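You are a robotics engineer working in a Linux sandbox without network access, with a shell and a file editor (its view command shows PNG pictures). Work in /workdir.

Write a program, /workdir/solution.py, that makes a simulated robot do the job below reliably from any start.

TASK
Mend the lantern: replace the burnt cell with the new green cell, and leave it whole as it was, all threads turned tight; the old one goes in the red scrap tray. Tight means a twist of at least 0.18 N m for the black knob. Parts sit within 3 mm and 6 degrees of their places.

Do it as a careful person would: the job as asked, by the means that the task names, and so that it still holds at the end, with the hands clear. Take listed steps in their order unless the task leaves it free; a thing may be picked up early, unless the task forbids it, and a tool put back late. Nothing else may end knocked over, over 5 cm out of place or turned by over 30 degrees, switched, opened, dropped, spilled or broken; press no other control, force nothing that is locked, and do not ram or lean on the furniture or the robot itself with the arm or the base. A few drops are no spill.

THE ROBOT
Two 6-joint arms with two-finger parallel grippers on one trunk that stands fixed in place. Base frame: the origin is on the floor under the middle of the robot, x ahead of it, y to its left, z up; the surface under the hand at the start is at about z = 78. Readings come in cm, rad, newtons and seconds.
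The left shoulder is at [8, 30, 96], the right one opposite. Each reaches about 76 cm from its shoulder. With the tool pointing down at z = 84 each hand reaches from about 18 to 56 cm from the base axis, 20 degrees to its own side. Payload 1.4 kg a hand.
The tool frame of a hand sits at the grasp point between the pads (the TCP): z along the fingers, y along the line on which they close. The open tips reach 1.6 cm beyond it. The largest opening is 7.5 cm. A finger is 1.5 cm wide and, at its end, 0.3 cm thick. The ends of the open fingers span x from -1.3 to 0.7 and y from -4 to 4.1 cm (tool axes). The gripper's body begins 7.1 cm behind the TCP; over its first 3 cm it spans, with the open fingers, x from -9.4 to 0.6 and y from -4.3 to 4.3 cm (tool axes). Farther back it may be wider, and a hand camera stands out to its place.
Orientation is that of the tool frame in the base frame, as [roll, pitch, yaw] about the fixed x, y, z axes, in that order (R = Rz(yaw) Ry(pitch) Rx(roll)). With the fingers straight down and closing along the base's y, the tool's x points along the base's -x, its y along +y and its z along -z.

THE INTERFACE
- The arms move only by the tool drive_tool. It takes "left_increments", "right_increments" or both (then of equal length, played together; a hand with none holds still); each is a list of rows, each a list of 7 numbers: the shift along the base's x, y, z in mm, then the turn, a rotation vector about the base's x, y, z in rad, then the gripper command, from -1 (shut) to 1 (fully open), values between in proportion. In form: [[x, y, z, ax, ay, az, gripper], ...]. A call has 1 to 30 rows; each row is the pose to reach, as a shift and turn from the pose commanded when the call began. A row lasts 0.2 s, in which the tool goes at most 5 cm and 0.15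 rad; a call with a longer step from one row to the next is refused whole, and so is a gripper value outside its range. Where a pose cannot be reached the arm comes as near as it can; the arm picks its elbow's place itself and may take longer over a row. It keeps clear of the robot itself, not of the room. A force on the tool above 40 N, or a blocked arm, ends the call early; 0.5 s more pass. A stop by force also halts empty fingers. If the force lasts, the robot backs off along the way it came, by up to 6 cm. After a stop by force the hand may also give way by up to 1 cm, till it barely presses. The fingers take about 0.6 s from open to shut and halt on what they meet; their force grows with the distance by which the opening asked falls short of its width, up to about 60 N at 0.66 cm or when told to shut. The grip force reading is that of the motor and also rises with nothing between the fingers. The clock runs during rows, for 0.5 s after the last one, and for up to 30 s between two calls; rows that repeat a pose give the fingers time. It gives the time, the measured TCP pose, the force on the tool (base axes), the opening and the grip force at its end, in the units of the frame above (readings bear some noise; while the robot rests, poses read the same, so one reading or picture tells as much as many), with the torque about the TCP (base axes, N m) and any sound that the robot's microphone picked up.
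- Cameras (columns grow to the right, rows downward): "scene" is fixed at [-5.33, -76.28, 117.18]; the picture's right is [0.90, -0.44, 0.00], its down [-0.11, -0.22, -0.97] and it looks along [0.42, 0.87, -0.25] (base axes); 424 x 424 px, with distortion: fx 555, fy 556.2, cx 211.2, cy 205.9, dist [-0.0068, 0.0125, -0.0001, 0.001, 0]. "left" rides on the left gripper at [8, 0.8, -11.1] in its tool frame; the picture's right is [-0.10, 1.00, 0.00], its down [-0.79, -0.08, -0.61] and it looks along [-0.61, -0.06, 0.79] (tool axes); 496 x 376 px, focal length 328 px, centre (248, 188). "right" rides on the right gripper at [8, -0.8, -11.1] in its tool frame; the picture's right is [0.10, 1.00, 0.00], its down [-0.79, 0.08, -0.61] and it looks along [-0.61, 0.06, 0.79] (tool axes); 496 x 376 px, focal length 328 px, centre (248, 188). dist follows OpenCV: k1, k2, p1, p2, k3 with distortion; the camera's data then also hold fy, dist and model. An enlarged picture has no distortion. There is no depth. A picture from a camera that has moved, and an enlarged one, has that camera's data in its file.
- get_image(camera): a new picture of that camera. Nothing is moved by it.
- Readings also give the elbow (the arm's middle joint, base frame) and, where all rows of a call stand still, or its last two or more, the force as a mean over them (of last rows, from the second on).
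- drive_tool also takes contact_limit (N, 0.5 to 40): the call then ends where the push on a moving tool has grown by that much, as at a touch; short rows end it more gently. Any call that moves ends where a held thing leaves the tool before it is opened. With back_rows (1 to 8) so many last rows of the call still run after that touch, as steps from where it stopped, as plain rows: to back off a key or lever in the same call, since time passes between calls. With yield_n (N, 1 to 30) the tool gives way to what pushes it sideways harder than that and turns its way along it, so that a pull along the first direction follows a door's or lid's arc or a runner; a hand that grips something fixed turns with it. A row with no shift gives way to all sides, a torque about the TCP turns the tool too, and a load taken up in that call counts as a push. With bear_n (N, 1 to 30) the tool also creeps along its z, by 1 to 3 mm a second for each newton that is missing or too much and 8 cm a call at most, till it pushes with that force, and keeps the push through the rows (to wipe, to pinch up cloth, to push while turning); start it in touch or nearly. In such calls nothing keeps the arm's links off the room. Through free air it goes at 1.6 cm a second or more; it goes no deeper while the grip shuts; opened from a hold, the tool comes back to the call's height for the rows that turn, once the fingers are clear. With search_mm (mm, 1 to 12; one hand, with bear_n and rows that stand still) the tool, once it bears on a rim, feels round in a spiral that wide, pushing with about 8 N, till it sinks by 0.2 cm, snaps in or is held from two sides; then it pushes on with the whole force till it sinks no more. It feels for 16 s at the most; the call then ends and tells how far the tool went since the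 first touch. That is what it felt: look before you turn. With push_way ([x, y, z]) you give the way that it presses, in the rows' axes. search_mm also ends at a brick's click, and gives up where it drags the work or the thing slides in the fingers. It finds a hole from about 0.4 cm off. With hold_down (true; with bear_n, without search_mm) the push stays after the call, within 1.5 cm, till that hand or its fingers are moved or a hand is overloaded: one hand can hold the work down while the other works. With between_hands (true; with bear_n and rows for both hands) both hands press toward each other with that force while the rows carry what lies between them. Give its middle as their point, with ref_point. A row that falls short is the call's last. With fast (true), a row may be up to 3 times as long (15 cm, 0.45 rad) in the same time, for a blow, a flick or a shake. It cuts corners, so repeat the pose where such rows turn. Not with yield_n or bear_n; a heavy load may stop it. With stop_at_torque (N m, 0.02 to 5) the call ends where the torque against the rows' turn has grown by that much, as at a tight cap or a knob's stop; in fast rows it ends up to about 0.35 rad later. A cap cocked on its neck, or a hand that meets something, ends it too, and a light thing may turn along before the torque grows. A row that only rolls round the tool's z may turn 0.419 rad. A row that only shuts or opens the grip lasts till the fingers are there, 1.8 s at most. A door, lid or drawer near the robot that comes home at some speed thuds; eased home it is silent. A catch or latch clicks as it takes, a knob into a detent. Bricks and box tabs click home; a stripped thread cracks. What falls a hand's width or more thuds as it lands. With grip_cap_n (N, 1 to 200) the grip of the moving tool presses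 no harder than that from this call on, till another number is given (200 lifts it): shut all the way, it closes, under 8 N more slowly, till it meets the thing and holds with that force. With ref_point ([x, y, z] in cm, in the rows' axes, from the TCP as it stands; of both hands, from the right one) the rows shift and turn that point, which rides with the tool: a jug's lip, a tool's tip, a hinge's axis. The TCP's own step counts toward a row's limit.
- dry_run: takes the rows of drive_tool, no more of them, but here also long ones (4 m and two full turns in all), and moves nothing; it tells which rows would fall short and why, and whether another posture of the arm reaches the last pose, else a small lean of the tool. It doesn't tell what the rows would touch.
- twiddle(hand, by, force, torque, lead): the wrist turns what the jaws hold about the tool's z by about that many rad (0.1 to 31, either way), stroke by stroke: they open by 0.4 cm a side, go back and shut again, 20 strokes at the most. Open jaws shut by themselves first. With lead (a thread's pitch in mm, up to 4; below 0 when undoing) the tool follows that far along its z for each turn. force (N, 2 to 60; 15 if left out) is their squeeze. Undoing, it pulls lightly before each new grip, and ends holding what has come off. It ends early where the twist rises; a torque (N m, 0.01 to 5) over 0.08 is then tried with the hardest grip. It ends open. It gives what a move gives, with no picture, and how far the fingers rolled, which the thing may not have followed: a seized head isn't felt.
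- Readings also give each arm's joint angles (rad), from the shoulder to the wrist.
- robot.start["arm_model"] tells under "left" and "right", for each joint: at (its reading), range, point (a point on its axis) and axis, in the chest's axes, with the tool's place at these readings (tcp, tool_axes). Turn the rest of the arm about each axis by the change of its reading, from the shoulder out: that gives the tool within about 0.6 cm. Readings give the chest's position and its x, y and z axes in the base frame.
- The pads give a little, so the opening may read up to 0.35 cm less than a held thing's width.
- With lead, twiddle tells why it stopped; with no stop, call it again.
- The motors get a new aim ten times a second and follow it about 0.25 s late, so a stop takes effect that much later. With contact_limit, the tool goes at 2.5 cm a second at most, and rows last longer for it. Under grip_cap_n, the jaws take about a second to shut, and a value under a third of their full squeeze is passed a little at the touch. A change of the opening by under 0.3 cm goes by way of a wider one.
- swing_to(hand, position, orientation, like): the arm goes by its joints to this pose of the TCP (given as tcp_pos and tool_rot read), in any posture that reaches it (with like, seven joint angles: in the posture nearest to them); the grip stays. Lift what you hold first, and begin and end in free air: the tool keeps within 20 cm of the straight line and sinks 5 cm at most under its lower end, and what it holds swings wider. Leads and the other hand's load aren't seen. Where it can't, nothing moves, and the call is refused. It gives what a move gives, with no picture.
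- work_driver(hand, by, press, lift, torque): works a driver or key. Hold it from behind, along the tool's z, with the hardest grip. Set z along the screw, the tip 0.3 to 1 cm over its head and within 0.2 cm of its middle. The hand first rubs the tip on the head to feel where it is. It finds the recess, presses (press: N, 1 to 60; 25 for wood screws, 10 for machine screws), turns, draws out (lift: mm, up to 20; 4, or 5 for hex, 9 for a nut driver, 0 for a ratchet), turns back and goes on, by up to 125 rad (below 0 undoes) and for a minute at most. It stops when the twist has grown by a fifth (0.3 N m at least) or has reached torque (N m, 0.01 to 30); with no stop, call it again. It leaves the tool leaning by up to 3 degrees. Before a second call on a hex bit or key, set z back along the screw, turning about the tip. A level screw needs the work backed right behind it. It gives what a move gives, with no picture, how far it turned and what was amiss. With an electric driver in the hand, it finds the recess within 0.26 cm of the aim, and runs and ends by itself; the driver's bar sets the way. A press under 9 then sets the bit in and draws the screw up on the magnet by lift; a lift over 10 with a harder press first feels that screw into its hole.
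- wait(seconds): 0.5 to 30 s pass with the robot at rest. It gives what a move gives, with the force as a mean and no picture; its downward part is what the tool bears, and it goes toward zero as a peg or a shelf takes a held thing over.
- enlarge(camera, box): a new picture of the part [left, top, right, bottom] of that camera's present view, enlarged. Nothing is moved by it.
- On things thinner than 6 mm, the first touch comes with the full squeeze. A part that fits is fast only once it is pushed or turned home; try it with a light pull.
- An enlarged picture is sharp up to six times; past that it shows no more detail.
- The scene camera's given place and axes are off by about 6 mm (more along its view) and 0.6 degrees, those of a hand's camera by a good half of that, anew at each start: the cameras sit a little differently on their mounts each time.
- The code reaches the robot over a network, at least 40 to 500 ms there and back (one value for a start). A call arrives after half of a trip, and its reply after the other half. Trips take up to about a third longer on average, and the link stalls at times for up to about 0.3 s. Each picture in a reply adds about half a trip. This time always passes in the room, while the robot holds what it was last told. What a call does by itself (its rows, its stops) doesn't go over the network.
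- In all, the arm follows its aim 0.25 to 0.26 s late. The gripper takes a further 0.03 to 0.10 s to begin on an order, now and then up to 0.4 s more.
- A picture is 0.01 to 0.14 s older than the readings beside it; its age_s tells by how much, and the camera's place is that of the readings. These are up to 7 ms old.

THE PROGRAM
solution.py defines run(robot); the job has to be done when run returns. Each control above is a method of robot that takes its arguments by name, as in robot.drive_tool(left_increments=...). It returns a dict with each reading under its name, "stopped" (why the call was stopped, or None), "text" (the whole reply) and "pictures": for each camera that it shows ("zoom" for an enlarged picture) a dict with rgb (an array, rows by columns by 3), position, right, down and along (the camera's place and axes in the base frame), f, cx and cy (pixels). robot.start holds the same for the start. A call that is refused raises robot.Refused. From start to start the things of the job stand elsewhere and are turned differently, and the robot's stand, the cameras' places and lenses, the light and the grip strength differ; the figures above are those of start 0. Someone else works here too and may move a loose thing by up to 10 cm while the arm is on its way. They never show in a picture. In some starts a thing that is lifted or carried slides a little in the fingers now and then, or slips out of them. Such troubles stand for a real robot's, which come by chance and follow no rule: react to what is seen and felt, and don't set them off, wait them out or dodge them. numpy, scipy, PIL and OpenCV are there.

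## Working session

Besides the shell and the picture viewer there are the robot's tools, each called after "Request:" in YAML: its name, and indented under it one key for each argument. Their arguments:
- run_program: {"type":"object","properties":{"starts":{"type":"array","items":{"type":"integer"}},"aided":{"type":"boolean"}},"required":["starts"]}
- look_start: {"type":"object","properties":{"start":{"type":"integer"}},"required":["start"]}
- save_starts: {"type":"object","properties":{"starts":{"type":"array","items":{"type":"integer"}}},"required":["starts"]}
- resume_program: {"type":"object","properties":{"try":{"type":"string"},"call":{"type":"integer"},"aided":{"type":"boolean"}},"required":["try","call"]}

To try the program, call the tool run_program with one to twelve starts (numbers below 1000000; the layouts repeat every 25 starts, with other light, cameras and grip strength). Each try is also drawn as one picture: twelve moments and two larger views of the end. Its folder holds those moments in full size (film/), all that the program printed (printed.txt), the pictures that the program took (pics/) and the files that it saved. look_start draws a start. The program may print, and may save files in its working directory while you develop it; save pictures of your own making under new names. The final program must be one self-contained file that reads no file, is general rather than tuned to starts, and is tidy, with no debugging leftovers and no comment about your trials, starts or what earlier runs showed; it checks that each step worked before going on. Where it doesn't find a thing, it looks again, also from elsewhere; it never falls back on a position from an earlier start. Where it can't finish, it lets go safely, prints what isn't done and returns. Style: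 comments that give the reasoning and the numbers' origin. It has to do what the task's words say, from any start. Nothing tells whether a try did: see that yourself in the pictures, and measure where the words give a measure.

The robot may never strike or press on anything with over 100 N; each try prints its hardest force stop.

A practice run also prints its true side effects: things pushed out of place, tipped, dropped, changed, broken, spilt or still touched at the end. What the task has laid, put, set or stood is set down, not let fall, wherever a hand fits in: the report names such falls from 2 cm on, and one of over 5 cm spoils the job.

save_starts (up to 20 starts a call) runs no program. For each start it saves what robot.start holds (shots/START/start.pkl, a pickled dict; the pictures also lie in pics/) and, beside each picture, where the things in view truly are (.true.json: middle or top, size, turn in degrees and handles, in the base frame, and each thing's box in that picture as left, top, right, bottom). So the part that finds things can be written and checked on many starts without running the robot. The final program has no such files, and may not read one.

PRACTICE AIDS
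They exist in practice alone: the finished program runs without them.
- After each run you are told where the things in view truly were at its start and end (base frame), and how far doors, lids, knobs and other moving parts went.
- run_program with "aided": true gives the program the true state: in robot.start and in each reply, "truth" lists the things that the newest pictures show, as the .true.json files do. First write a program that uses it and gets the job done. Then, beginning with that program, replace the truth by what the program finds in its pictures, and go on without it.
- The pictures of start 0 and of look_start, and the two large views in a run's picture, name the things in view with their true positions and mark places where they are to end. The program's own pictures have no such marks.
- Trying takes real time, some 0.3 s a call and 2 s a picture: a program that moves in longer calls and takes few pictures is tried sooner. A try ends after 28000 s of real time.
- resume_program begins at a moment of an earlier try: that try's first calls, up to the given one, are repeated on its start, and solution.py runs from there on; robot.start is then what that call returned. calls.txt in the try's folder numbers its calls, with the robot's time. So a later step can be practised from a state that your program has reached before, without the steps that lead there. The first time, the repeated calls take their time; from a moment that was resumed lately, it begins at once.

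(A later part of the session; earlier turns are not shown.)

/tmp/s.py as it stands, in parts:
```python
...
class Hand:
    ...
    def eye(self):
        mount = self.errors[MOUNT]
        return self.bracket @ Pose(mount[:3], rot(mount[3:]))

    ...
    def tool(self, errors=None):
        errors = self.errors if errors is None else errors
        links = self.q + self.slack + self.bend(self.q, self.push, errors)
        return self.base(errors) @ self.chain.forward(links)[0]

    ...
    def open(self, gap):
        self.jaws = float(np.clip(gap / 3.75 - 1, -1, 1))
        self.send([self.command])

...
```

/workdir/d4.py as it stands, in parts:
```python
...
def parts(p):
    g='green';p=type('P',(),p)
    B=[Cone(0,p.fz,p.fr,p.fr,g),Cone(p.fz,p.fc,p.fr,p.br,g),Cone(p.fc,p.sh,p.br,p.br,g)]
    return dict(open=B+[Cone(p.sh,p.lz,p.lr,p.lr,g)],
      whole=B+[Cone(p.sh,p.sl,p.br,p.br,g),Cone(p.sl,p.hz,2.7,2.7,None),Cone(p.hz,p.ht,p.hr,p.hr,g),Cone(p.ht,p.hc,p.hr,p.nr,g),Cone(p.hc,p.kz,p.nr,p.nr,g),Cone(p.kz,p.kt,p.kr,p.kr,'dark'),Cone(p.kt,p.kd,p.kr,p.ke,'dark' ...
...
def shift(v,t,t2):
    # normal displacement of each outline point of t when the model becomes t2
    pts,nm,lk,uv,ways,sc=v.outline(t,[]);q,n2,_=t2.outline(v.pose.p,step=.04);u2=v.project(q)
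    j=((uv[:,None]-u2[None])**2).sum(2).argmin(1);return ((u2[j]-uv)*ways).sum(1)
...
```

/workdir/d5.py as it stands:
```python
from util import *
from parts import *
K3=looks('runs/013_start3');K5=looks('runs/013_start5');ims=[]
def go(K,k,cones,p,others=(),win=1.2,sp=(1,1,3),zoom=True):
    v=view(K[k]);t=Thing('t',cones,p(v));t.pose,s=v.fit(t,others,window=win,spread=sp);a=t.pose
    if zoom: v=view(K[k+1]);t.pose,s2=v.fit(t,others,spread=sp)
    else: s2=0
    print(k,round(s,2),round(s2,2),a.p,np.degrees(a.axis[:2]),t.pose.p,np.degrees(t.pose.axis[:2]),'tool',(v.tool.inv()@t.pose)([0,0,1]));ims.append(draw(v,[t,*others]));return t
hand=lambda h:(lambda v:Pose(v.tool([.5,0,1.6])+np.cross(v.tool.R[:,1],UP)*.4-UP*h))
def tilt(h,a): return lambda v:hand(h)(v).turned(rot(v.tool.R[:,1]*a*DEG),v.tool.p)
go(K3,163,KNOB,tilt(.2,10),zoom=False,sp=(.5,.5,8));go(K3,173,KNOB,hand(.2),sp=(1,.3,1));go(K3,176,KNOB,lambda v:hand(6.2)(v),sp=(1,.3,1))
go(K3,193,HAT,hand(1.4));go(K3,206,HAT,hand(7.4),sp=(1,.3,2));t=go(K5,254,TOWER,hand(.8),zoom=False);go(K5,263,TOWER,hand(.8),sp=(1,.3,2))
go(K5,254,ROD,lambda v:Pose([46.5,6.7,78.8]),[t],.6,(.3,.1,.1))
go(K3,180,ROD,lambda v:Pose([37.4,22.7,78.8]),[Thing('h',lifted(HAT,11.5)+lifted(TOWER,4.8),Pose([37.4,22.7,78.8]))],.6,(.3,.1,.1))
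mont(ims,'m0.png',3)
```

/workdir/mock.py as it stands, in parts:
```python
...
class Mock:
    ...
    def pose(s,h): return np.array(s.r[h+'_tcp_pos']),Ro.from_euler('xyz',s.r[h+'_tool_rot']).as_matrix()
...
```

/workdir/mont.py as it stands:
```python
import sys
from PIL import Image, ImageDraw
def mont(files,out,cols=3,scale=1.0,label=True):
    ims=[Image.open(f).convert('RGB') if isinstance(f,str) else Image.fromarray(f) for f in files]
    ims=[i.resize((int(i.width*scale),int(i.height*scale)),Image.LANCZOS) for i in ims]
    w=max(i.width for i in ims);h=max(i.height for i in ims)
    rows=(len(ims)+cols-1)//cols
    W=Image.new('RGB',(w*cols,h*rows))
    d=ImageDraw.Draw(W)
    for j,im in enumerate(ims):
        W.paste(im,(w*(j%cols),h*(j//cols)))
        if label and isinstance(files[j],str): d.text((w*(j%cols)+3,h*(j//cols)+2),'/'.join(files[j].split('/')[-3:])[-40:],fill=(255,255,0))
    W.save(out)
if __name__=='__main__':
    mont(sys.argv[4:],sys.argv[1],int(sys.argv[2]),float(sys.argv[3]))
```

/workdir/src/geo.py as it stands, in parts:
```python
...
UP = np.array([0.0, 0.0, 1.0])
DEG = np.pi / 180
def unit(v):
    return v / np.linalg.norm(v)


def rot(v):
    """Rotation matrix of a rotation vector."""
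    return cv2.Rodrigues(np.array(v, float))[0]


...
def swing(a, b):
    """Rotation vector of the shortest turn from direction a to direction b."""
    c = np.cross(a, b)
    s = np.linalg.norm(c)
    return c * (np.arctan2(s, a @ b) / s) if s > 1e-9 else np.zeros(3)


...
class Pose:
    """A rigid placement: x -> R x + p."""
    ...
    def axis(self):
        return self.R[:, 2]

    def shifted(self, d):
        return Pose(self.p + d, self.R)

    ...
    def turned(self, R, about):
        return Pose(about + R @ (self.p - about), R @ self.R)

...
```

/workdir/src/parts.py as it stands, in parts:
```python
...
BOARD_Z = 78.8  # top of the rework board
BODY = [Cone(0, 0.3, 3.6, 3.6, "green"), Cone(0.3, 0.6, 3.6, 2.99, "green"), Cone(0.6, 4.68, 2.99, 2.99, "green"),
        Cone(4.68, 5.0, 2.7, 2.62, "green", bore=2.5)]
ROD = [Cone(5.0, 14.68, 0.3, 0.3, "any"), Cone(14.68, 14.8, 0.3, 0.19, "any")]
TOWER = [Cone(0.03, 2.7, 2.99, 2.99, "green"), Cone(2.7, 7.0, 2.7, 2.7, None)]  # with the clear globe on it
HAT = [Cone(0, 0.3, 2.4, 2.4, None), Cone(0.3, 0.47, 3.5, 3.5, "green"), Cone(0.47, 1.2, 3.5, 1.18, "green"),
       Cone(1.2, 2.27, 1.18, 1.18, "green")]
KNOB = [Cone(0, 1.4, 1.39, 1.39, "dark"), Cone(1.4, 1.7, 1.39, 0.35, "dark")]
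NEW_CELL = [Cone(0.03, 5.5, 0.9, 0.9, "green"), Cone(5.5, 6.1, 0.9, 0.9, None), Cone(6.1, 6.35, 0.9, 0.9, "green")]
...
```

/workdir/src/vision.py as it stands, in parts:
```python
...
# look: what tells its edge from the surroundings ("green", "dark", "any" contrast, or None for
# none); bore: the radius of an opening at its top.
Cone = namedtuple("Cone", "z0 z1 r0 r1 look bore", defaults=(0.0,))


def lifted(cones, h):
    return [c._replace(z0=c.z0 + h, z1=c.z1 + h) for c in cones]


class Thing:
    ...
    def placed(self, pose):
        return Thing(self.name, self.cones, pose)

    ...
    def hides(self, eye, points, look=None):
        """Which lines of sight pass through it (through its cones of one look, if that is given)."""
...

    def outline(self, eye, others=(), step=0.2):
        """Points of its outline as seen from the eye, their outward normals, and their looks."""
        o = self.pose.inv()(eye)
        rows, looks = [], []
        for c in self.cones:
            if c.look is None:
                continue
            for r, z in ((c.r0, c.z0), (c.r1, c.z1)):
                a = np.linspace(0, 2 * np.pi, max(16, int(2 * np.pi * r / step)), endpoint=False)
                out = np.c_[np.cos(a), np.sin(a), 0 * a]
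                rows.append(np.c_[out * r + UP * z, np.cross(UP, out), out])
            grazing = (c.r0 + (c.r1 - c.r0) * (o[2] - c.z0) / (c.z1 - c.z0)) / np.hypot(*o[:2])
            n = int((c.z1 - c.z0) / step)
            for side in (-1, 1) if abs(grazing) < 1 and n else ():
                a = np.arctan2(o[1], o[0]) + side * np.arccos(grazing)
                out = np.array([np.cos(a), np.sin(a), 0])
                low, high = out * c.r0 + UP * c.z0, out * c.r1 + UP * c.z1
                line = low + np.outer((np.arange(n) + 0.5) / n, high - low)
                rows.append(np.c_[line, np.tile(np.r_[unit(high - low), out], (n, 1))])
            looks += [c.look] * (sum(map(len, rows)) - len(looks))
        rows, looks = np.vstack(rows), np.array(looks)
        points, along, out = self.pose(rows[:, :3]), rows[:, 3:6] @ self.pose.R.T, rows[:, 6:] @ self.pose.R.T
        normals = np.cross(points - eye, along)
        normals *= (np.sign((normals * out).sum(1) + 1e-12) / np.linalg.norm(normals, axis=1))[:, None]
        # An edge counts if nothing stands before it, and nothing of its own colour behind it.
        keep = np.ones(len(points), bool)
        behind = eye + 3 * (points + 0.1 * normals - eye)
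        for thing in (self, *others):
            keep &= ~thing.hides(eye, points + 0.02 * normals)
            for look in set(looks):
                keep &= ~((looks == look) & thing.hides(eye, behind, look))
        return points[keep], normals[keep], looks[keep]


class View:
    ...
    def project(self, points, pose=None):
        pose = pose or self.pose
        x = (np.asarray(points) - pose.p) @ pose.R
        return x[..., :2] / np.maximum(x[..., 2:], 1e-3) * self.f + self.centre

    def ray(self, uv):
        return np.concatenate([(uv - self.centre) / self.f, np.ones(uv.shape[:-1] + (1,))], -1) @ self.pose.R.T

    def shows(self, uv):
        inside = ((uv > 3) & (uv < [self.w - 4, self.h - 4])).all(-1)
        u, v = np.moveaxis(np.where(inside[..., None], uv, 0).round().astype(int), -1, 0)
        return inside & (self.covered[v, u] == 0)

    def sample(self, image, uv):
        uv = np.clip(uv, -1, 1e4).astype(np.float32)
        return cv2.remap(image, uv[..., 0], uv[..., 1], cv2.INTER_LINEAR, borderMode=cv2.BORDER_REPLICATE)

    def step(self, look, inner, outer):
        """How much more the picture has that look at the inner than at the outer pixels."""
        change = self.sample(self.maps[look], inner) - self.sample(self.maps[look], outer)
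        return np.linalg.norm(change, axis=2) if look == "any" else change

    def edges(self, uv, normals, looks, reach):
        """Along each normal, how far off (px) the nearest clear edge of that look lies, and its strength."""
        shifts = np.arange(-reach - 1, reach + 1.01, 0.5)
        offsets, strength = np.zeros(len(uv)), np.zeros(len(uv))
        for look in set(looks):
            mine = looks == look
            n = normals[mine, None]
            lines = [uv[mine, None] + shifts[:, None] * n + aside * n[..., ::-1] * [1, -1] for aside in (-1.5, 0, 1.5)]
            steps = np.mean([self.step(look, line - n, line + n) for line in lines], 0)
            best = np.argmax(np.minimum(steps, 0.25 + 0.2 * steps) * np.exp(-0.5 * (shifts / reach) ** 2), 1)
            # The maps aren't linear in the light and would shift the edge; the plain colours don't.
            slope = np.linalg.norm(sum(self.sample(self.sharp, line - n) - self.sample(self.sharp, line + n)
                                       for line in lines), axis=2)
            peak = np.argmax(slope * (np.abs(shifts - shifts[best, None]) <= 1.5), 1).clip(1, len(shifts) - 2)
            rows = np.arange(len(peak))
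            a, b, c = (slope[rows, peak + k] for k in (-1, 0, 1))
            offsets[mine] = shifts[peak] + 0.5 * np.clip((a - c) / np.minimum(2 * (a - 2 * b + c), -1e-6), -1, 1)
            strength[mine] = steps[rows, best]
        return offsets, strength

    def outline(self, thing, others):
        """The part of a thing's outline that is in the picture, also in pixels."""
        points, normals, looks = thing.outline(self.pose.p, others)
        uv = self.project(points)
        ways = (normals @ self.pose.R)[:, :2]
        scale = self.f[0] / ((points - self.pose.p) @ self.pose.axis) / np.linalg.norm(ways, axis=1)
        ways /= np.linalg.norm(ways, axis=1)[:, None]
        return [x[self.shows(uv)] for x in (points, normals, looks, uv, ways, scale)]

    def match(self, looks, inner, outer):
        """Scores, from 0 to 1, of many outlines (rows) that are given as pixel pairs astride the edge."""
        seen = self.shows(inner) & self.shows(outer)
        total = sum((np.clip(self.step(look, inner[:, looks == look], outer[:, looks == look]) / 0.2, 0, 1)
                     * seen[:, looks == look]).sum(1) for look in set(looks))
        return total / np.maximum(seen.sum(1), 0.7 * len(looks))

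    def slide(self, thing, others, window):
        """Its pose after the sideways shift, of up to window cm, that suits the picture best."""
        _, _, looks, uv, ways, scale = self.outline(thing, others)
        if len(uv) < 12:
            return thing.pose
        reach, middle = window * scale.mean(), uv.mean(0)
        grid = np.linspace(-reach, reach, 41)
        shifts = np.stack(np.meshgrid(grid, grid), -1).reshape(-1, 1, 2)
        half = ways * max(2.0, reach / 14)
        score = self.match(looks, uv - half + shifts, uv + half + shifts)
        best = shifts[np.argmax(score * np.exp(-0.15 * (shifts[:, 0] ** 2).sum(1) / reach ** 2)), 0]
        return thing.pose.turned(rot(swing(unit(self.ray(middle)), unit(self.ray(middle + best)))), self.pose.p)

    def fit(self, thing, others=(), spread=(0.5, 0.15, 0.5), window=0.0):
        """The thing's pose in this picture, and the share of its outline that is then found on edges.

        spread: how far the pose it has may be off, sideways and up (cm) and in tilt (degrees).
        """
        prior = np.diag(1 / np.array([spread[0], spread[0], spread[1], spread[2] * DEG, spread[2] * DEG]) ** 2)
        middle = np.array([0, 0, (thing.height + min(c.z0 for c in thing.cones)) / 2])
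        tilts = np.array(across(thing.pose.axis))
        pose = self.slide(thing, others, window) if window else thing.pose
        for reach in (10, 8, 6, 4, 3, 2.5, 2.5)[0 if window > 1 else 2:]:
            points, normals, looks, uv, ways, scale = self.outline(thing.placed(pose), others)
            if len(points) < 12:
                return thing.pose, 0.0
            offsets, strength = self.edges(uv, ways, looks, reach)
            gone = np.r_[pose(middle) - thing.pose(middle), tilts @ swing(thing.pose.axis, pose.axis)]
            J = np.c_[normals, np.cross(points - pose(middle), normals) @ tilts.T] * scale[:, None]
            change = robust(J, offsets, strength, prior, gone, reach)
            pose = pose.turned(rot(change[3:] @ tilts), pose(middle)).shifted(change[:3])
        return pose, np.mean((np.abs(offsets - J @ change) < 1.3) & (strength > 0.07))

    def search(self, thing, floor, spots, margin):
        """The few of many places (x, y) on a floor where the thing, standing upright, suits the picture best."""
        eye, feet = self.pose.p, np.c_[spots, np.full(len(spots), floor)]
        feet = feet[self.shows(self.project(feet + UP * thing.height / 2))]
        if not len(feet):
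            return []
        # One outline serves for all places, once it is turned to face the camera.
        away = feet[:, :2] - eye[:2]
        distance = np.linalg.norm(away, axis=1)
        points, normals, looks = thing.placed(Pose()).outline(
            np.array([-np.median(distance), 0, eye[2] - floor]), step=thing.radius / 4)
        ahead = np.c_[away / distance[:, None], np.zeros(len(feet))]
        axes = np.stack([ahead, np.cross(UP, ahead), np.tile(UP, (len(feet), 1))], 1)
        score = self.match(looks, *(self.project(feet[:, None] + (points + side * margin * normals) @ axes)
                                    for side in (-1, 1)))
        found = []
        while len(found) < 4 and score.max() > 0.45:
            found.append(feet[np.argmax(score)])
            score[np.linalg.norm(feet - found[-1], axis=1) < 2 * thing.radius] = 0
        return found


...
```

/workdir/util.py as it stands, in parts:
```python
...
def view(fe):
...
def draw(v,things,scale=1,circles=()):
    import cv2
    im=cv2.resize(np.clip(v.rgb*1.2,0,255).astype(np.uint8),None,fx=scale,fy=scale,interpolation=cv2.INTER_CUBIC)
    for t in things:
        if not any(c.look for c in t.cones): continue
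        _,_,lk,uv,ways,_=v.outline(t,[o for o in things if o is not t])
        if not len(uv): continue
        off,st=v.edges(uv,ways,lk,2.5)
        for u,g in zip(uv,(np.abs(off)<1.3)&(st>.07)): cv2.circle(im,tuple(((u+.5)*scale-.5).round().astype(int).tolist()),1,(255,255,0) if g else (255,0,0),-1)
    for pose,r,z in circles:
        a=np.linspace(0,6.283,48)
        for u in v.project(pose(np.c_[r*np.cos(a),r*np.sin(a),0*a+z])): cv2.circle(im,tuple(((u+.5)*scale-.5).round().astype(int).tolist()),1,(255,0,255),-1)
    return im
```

View /workdir/m0.png

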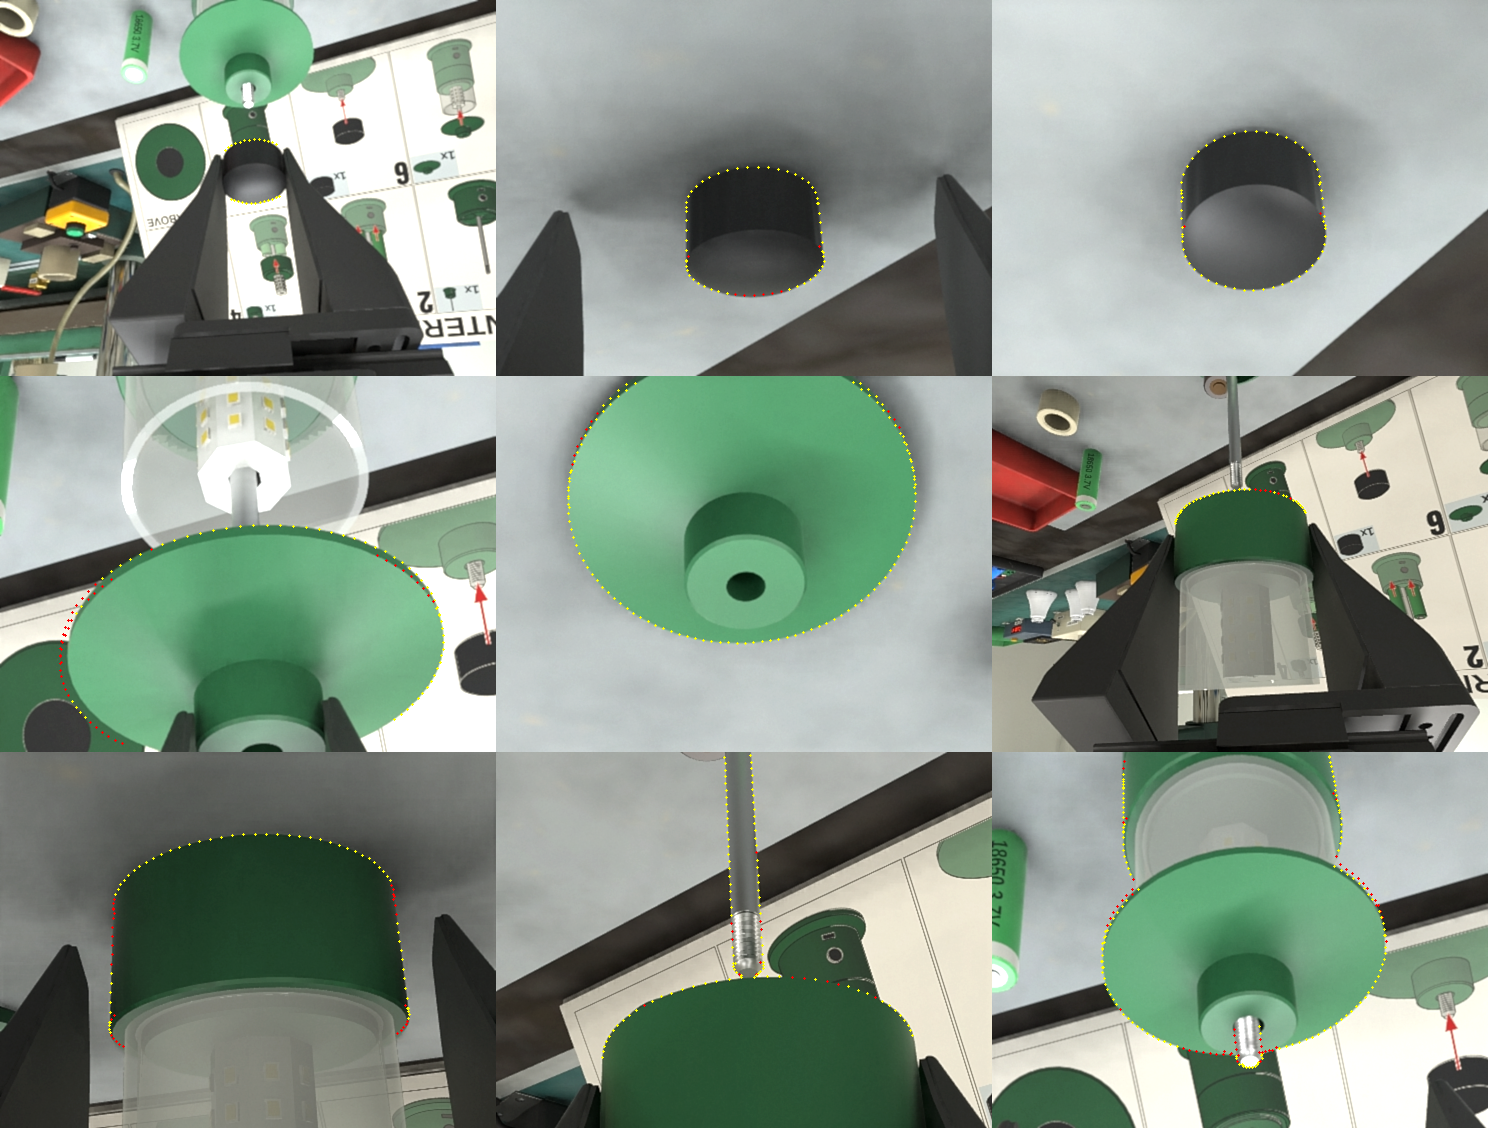

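```bash
cd /workdir && python3 - <<'EOF'
s=open('src/vision.py').read()
s=s.replace('''        # An edge counts if nothing stands before it, and nothing of its own colour behind it.
        keep = np.ones(len(points), bool)
        behind = eye + 3 * (points + 0.1 * normals - eye)
        for thing in (self, *others):
            keep &= ~thing.hides(eye, points + 0.02 * normals)
            for look in set(looks):
                keep &= ~((looks == look) & thing.hides(eye, behind, look))
        return points[keep], normals[keep], looks[keep]
''','''        # An edge shows if nothing stands before it; before its own colour it shows by shading only.
        keep, inner = np.ones(len(points), bool), np.zeros(len(points), bool)
        behind = eye + 3 * (points + 0.1 * normals - eye)
        for thing in (self, *others):
            keep &= ~thing.hides(eye, points + 0.02 * normals)
            for look in set(looks):
                inner |= (looks == look) & thing.hides(eye, behind, look)
        keep &= ~inner | (shading & (looks != "any"))
        return points[keep], normals[keep], np.where(inner, "shade", looks)[keep]
''').replace("def outline(self, eye, others=(), step=0.2):","def outline(self, eye, others=(), shading=False, step=0.2):")
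s=s.replace('''        change = self.sample(self.maps[look], inner) - self.sample(self.maps[look], outer)
        return np.linalg.norm(change, axis=2) if look == "any" else change
''','''        image = self.maps["any" if look == "shade" else look]
        change = self.sample(image, inner) - self.sample(image, outer)
        return np.linalg.norm(change, axis=2) if image.ndim == 3 else change
''')
s=s.replace('''            steps = np.mean([self.step(look, line - n, line + n) for line in lines], 0)
''','''            steps, plain = (np.mean([self.step(kind, line - n, line + n) for line in lines], 0) for kind in (look, "any"))
            if reach <= NEAR:
                steps = np.maximum(steps, plain / 2)
''')
s=s.replace('''    def outline(self, thing, others):''','''    def outline(self, thing, others, shading=False):''').replace("thing.outline(self.pose.p, others)","thing.outline(self.pose.p, others, shading)")
s=s.replace("self.outline(thing.placed(pose), others)\n            if len(points) < 12:","self.outline(thing.placed(pose), others, reach <= NEAR)\n            if np.sum(looks != \"shade\") < 12:")
s=s.replace('''        return pose, np.mean((np.abs(offsets - J @ change) < 1.3) & (strength > 0.07))''','''        return pose, np.mean(((np.abs(offsets - J @ change) < 1.3) & (strength > 0.07))[looks != "shade"])''')
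a=s.index("    def slide(");b=s.index("    def fit(")
s=s[:a]+'''    def slide(self, thing, others, window):
        """Its pose after the shift, of up to window cm, that suits the picture best."""
        points, _, looks, uv, ways, scale = self.outline(thing, others)
        if len(uv) < 12:
            return thing.pose
        reach, middle, sight = window * scale.mean(), uv.mean(0), points.mean(0) - self.pose.p
        grid = np.linspace(-1, 1, 31)
        shifts = np.stack(np.meshgrid(grid, grid), -1).reshape(-1, 1, 2)
        half, tries = ways * max(2.0, reach / 12), []
        for farther in np.linspace(-1, 1, 5):
            drawn = middle + (uv - middle) / (1 + farther * window / np.linalg.norm(sight)) + shifts * reach
            score = self.match(looks, drawn - half, drawn + half)
            score *= np.exp(-0.15 * (shifts[:, 0] ** 2).sum(1) - 0.05 * farther ** 2)
            tries.append((score.max(), farther, *shifts[np.argmax(score), 0]))
        _, farther, *shift = max(tries)
        aside = swing(unit(self.ray(middle)), unit(self.ray(middle + np.array(shift) * reach)))
        return thing.pose.shifted(unit(sight) * farther * window + np.cross(aside, sight))

'''+s[b:]
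s=s.replace('''def lifted(''','''NEAR = 4  # px; so near to where an edge belongs, any contrast is taken for it


def lifted(''').replace('defaults=(0.0,))\n\n\nNEAR','defaults=(0.0,))\nNEAR')
open('src/vision.py','w').write(s)
s=open('src/parts.py').read()
s=s.replace('''ROD = [Cone(5.0, 14.68, 0.3, 0.3, "any"), Cone(14.68, 14.8, 0.3, 0.19, "any")]''','''ROD = [Cone(5.0, 13.7, 0.3, 0.3, "any"), Cone(13.7, 14.68, 0.275, 0.275, "any"), Cone(14.68, 14.8, 0.275, 0.19, "any")]''')
s=s.replace('Cone(1.4, 1.7, 1.39, 0.35, "dark")','Cone(1.4, 1.65, 1.39, 0.5, "dark")')
open('src/parts.py','w').write(s)
s=open('util.py').read().replace("v.outline(t,[o for o in things if o is not t])","v.outline(t,[o for o in things if o is not t],True)")
open('util.py','w').write(s)
EOF
sed -i 's/go(K3,163,KNOB,tilt(.2,10)/go(K3,163,KNOB,tilt(.2,0)/' d5.py; time python3 d5.py
```

```text
163 1.0 0 [37.86 22.39 96.64] [-10.29   2.23] [37.86 22.39 96.64] [-10.29   2.23] tool [-0.43  0.    0.89]
173 0.98 0.82 [34.71 52.87 79.31] [ 0.12 -0.1 ] [34.66 52.84 79.35] [ 0.46 -0.31] tool [-0.53 -0.06  1.15]
176 0.98 0.98 [34.88 53.01 79.14] [-0.07 -0.36] [34.76 52.93 79.3 ] [ 0.45 -0.55] tool [1.77 0.24 6.19]
193 0.8 0.73 [37.14 22.56 95.1 ] [-0.89  0.45] [37.14 22.57 95.1 ] [-0.96  0.34] tool [ 0.35 -0.    2.38]
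206 0.97 0.95 [34.4  44.61 79.03] [ 0.7 -0.3] [34.38 44.59 79.06] [ 0.84 -0.36] tool [ 2.62 -0.15  7.58]
254 0.68 0 [46.33  7.04 95.91] [ 0.23 -1.37] [46.33  7.04 95.91] [ 0.23 -1.37] tool [-0.09  0.11  0.9 ]
263 0.89 0.7 [43.64 18.7  78.81] [ 1.53 -0.81] [43.61 18.71 78.8 ] [ 2.09 -1.09] tool [ 0.04 -0.02  1.49]
254 0.89 0.76 [46.49  6.68 78.8 ] [-0. -0.] [46.51  6.66 78.8 ] [-0.01 -0.01] tool [ 8.69 -0.1  15.59]
180 0.89 0.64 [37.58 22.6  78.83] [ 0. -0.] [37.5  22.63 78.82] [ 0. -0.] tool [ 4.88  0.73 18.29]
real	0m2.920s
user	0m2.881s
sys	0m0.208s
```

View /workdir/m0.png

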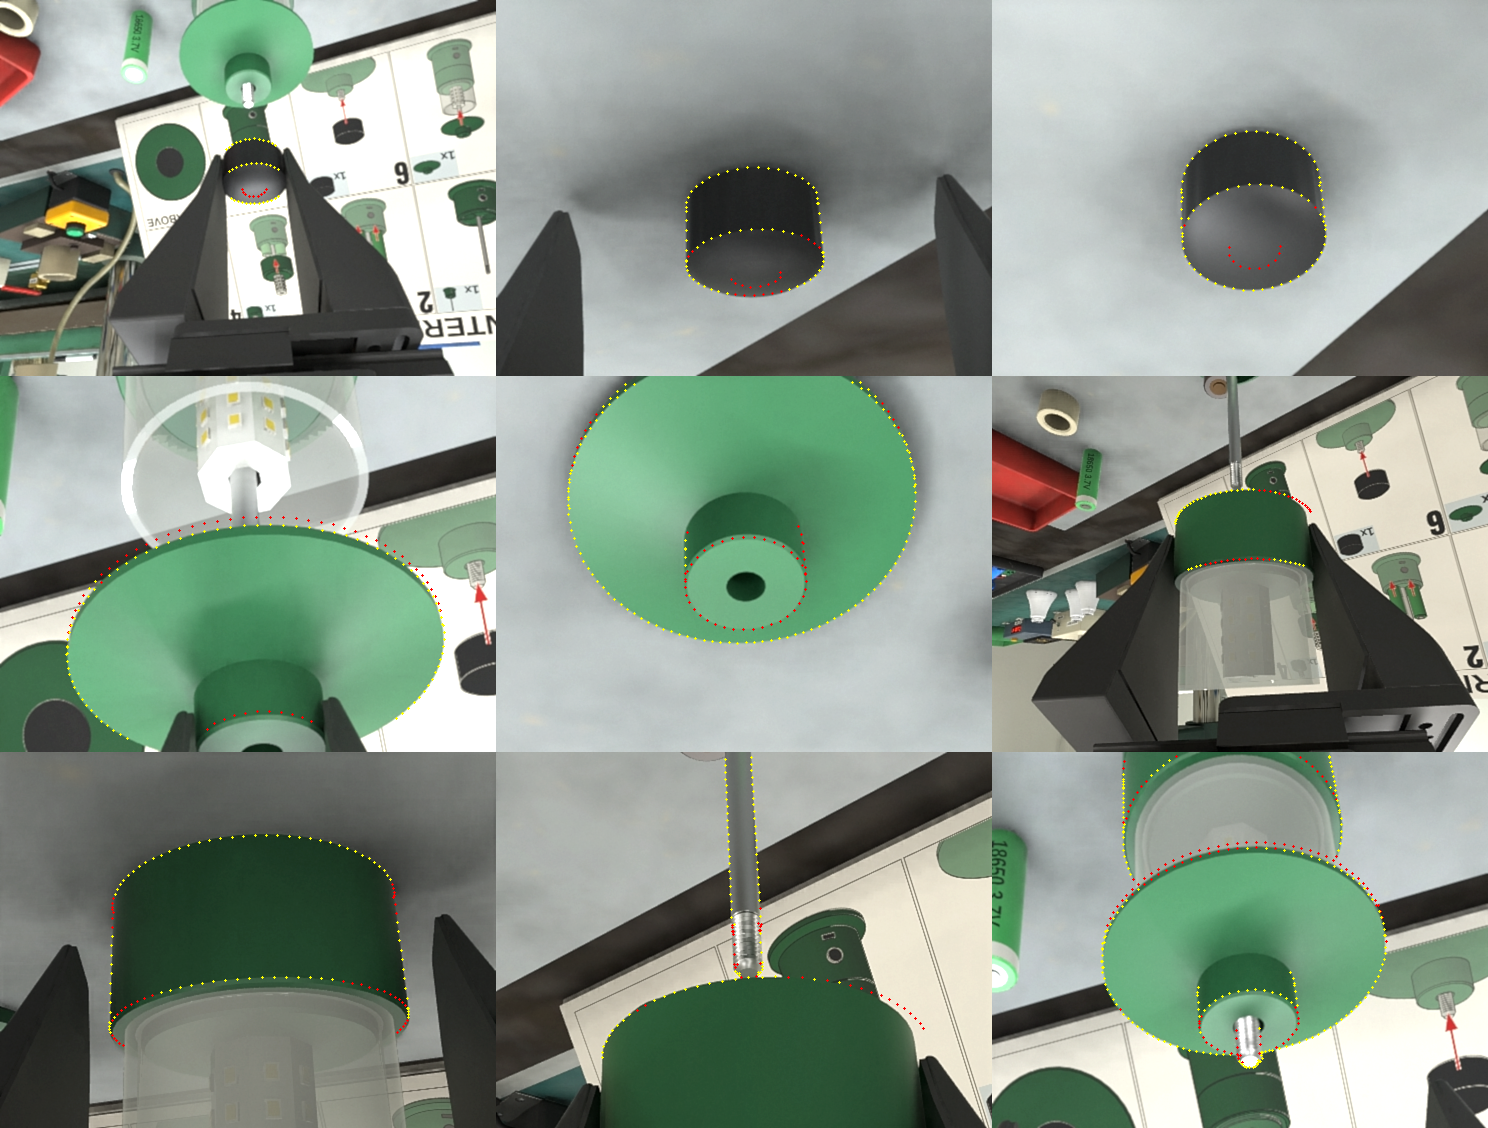

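```bash
cd /workdir && python3 - <<'EOF'
s=open('src/vision.py').read()
s=s.replace('''# none); bore: the radius of an opening at its top.
Cone = namedtuple("Cone", "z0 z1 r0 r1 look bore", defaults=(0.0,))''','''# none); shaded: its edges also show against its own colour; bore: radius of an opening at its top.
Cone = namedtuple("Cone", "z0 z1 r0 r1 look shaded bore", defaults=(False, 0.0))''')
s=s.replace('''            looks += [c.look] * (sum(map(len, rows)) - len(looks))
        rows, looks = np.vstack(rows), np.array(looks)
''','''            owners += [c] * (sum(map(len, rows)) - len(owners))
        rows, looks = np.vstack(rows), np.array([c.look for c in owners])
''').replace("rows, looks = [], []","rows, owners = [], []")
s=s.replace('''keep &= ~inner | (shading & (looks != "any"))''','''keep &= ~inner | [shading and c.shaded for c in owners]''')
a=s.index("    def outline(self, thing, others, shading");b=s.index("    def search(")
s=s[:a]+'''    def outline(self, thing, others, shading=False):
        """The part of a thing's outline that is in the picture."""
        points, normals, looks = thing.outline(self.pose.p, others, shading)
        shown = self.shows(self.project(points))
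        return points[shown], normals[shown], looks[shown]

    def match(self, points, normals, looks, margin):
        """Scores, from 0 to 1, of many outlines (rows): the contrast between just inside and just outside."""
        inner, outer = (self.project(points + side * margin * normals) for side in (-1, 1))
        seen = self.shows(inner) & self.shows(outer)
        total = sum((np.clip(self.step(look, inner[:, looks == look], outer[:, looks == look]) / 0.2, 0, 1)
                     * seen[:, looks == look]).sum(1) for look in set(looks))
        return total / np.maximum(seen.sum(1), 0.7 * len(looks))

    def fit(self, thing, others, spread, aside=None):
        """The thing's pose in this picture, and the share of its outline that is then found on edges.

        spread: how far off the pose it has may be: ahead, aside and up (cm), in pitch and roll (degrees).
        """
        up = thing.pose.axis
        ahead = unit(np.cross(self.pose.R[:, 0] if aside is None else aside, up))
        axes, spread = np.array([ahead, np.cross(up, ahead), up]), np.array(spread) * [1, 1, 1, DEG, DEG]
        points, normals, looks = self.outline(thing, others)
        if len(points) < 12:
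            return thing.pose, 0.0
        # Things nearby offer wrong edges, so the fit starts from the pose it has and from the best
        # few of a grid of shifts, and the best ending is kept.
        margin = max(0.1, spread[:3].max() / 4)
        grid = np.array(list(product(*(np.arange(-n, n + 1) * margin for n in (2 * spread[:3] / margin).astype(int)))))
        some = slice(None, None, len(points) // 100 + 1)
        score = self.match(points[some] + (grid @ axes)[:, None], normals[some], looks[some], margin)
        score *= np.exp(-0.03 * ((grid / spread[:3]) ** 2).sum(1))
        starts = [np.zeros(3)] + [shift for shift in peaks(grid, score, 2.5 * margin, 2) if shift.any()]
        reach = 1.5 * margin * self.f[0] / np.linalg.norm(points.mean(0) - self.pose.p)
        return max((self.refine(thing, others, axes, spread, shift, reach) for shift in starts), key=lambda r: r[0])[1:]

    def refine(self, thing, others, axes, spread, shift, first_reach):
        middle = UP * (thing.height + min(c.z0 for c in thing.cones)) / 2
        pose, tilts = thing.pose.shifted(shift @ axes), axes[[1, 0]]
        for reach in np.r_[np.geomspace(np.clip(first_reach, 5, 14), 3, 4), 2.5, 2.5]:
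            points, normals, looks = self.outline(thing.placed(pose), others, reach <= NEAR)
            if np.sum(looks != "shade") < 12:
                return -np.inf, thing.pose, 0.0
            uv = self.project(points)
            ways = (normals @ self.pose.R)[:, :2]
            flat = np.linalg.norm(ways, axis=1)
            offsets, strength = self.edges(uv, ways / flat[:, None], looks, reach)
            pixels_per_cm = self.f[0] / ((points - self.pose.p) @ self.pose.axis) / flat
            J = np.c_[normals @ axes.T, np.cross(points - pose(middle), normals) @ tilts.T] * pixels_per_cm[:, None]
            gone = np.r_[axes @ (pose(middle) - thing.pose(middle)), tilts @ swing(thing.pose.axis, pose.axis)]
            change = robust(J, offsets, strength, spread, gone, reach)
            pose = pose.turned(rot(change[3:] @ tilts), pose(middle)).shifted(change[:3] @ axes)
        miss, found = np.abs(offsets - J @ change), strength > 0.07
        merit = np.mean(found * np.exp(-0.5 * miss ** 2)) - 0.005 * np.sum(((gone + change) / spread) ** 2)
        return merit, pose, np.mean((found & (miss < 1.3))[looks != "shade"])

'''+s[b:]
a=s.index("        score = self.match(looks, *(self.project(feet")
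s=s[:a]+'''        return peaks(feet, self.match(feet[:, None] + points @ axes, normals @ axes, looks, margin), 2 * thing.radius, 4, 0.45)


def peaks(places, score, apart, count, least=0.0):
    found = []
    while len(found) < count and score.max() > least:
        found.append(places[np.argmax(score)])
        score = score * (np.linalg.norm(places - found[-1], axis=1) > apart)
    return found


def robust(J, offsets, strength, spread, gone, reach):
    """Least squares for edge offsets (px), with faint and stray edges weighted down."""
    change, prior = np.zeros(J.shape[1]), np.diag(spread ** -2.0)
    for scale in (reach, reach / 2, max(0.6, reach / 4), max(0.5, reach / 5)):
        # Neighbouring edge points err together, so each counts as if it were 2 px off.
        weight = np.clip((strength - 0.03) / 0.08, 0, 1) / (1 + ((offsets - J @ change) / scale) ** 2) ** 2 / 4
        change = np.linalg.solve(J.T @ (J * weight[:, None]) + prior, J.T @ (weight * offsets) - prior @ gone)
    return change
'''
open('src/vision.py','w').write(s)
s=open('src/parts.py').read()
s=s.replace('Cone(0.6, 4.68, 2.99, 2.99, "green")','Cone(0.6, 4.68, 2.99, 2.99, "green", True)').replace('Cone(0.03, 2.7, 2.99, 2.99, "green")','Cone(0.03, 2.7, 2.99, 2.99, "green", True)').replace('Cone(1.2, 2.27, 1.18, 1.18, "green")','Cone(1.2, 2.25, 1.18, 1.18, "green", True)').replace('Cone(0, 1.4, 1.39, 1.39, "dark")','Cone(0, 1.4, 1.39, 1.39, "dark", True)')
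open('src/parts.py','w').write(s)
s=open('util.py').read()
s=s.replace("_,_,lk,uv,ways,_=v.outline(t,[o for o in things if o is not t],True)","lk,uv,ways,_=pix(v,t,[o for o in things if o is not t])")
s+='''
def pix(v,t,others=()):
    p,n,lk=v.outline(t,others,True);w=(n@v.pose.R)[:,:2];f=np.linalg.norm(w,axis=1)
    return lk,v.project(p),w/f[:,None],v.f[0]/((p-v.pose.p)@v.pose.axis)/f
'''
open('util.py','w').write(s)
EOF
cat > d6.py <<'EOF'
from util import *
from parts import *
hand=lambda v,h:Pose(v.tool([.5,0,1.6])+np.cross(v.tool.R[:,1],UP)*.4-UP*h)
def dims(name,mk,P0,V,fixed=()):
    p=dict(P0);names=[n for n in p if n not in fixed]
    def sc(p):
        out=[]
        for e in V:
            t=Thing('t',mk(**p),e[1]);m,q,sh=e[0].refine(t,[],np.eye(3),np.array([.5,.5,.5,.02,.02]),np.zeros(3),5);out.append(m)
        return np.mean(out)
    best=sc(p);print(name,best)
    for st in(.08,.04,.04,.02):
        for n in names:
            for sg in(-1,1):
                q={**p,n:round(p[n]+sg*st,3)};s=sc(q)
                if s>best: best,p=s,q;break
        for e in V: e[1]=e[0].refine(Thing('t',mk(**p),e[1]),[],np.eye(3),np.array([.5,.5,.5,.02,.02]),np.zeros(3),5)[1]
        best=sc(p)
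    print(best,p,[np.degrees(e[1].axis[:2]).round(1) for e in V])
def collect(cones,items):
    V=[]
    for s,k,h in items:
        K=looks(f'runs/013_start{s}');v=view(K[k]);t=Thing('t',cones,hand(v,h));t.pose,a=v.fit(t,[],(.6,.6,.6,1,1));z=view(K[k+1]);t.pose,b=z.fit(t,[],(.15,.15,.15,1,1));V.append([z,t.pose]);print(s,k,round(a,2),round(b,2),end='; ')
    print();return V
for s in(0,5): print(s,[(k,f.split('_')[-1][0]) for k,(f,e) in looks(f'runs/013_start{s}').items() if 'zoom' in f and e['side']=='left'])
g='green'
dims('knob',lambda r,h,d,e,z:[Cone(0,h,r,r,'dark',True),Cone(h,d,r,e,'dark')],dict(r=1.39,h=1.4,d=1.65,e=.5,z=0),collect(KNOB,[(3,173,.2),(3,176,6.2),(5,207,.2),(5,210,6.2)]),('r','z'))
dims('hat',lambda r,t,c,nr,h:[Cone(.3,t,r,r,g),Cone(t,c,r,nr,g),Cone(c,h,nr,nr,g,True)],dict(r=3.5,t=.47,c=1.2,nr=1.18,h=2.25),collect(HAT,[(3,193,1.4),(3,203,1.4),(3,206,7.4),(5,233,1.4),(5,237,7.4),(3,210,1.4)][:5]),('r',))
dims('tower',lambda r,h:[Cone(.03,h,r,r,g,True),Cone(h,7,2.7,2.7,None)],dict(r=2.99,h=2.7),collect(TOWER,[(5,263,.8),(5,266,6.8),(0,240,.8),(0,243,6.8)]),('r',))
EOF
time python3 d6.py
```

```text
0 [(172, 'z'), (181, 'z'), (185, 'z'), (189, 'z'), (202, 'z'), (211, 'z'), (215, 'z'), (219, 'z'), (232, 'z'), (241, 'z'), (244, 'z'), (248, 'z'), (251, 'z'), (255, 'z'), (258, 'z')]
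5 [(198, 'z'), (208, 'z'), (211, 'z'), (215, 'z'), (225, 'z'), (234, 'z'), (238, 'z'), (242, 'z'), (255, 'z'), (264, 'z'), (267, 'z'), (271, 'z')]
3 173 0.98 0.82; 3 176 0.98 0.98; 5 207 0.98 0.75; 5 210 0.98 0.96; 
knob 0.838932685463647
0.8433678485012183 {'r': 1.39, 'h': 1.42, 'd': 1.59, 'e': 0.5, 'z': 0} [array([ 0.5, -0.5]), array([ 0.6, -0.7]), array([ 0.2, -1.5]), array([ 0.3, -1. ])]
3 193 0.82 0.81; 3 203 0.88 0.93; 3 206 0.96 0.95; 5 233 0.89 0.95; 5 237 0.98 0.95; 
hat 0.8081068230701487
0.8708070267529433 {'r': 3.5, 't': 0.49, 'c': 1.14, 'nr': 1.2, 'h': 2.23} [array([ 0.8, -0.2]), array([ 0.9, -0.3]), array([ 0.9, -0.3]), array([ 0.7, -0.9]), array([ 0.6, -0.9])]
5 263 0.88 0.73; 5 266 0.91 0.69; 0 240 0.94 0.72; 0 243 0.91 0.72; 
tower 0.6610127725293968
0.7327094442343143 {'r': 2.99, 'h': 2.78} [array([ 0.5, -0.6]), array([ 0.5, -0.7]), array([ 0.6, -0.1]), array([ 0.6, -0.3])]
real	0m13.093s
user	0m12.455s
sys	0m0.448s
```

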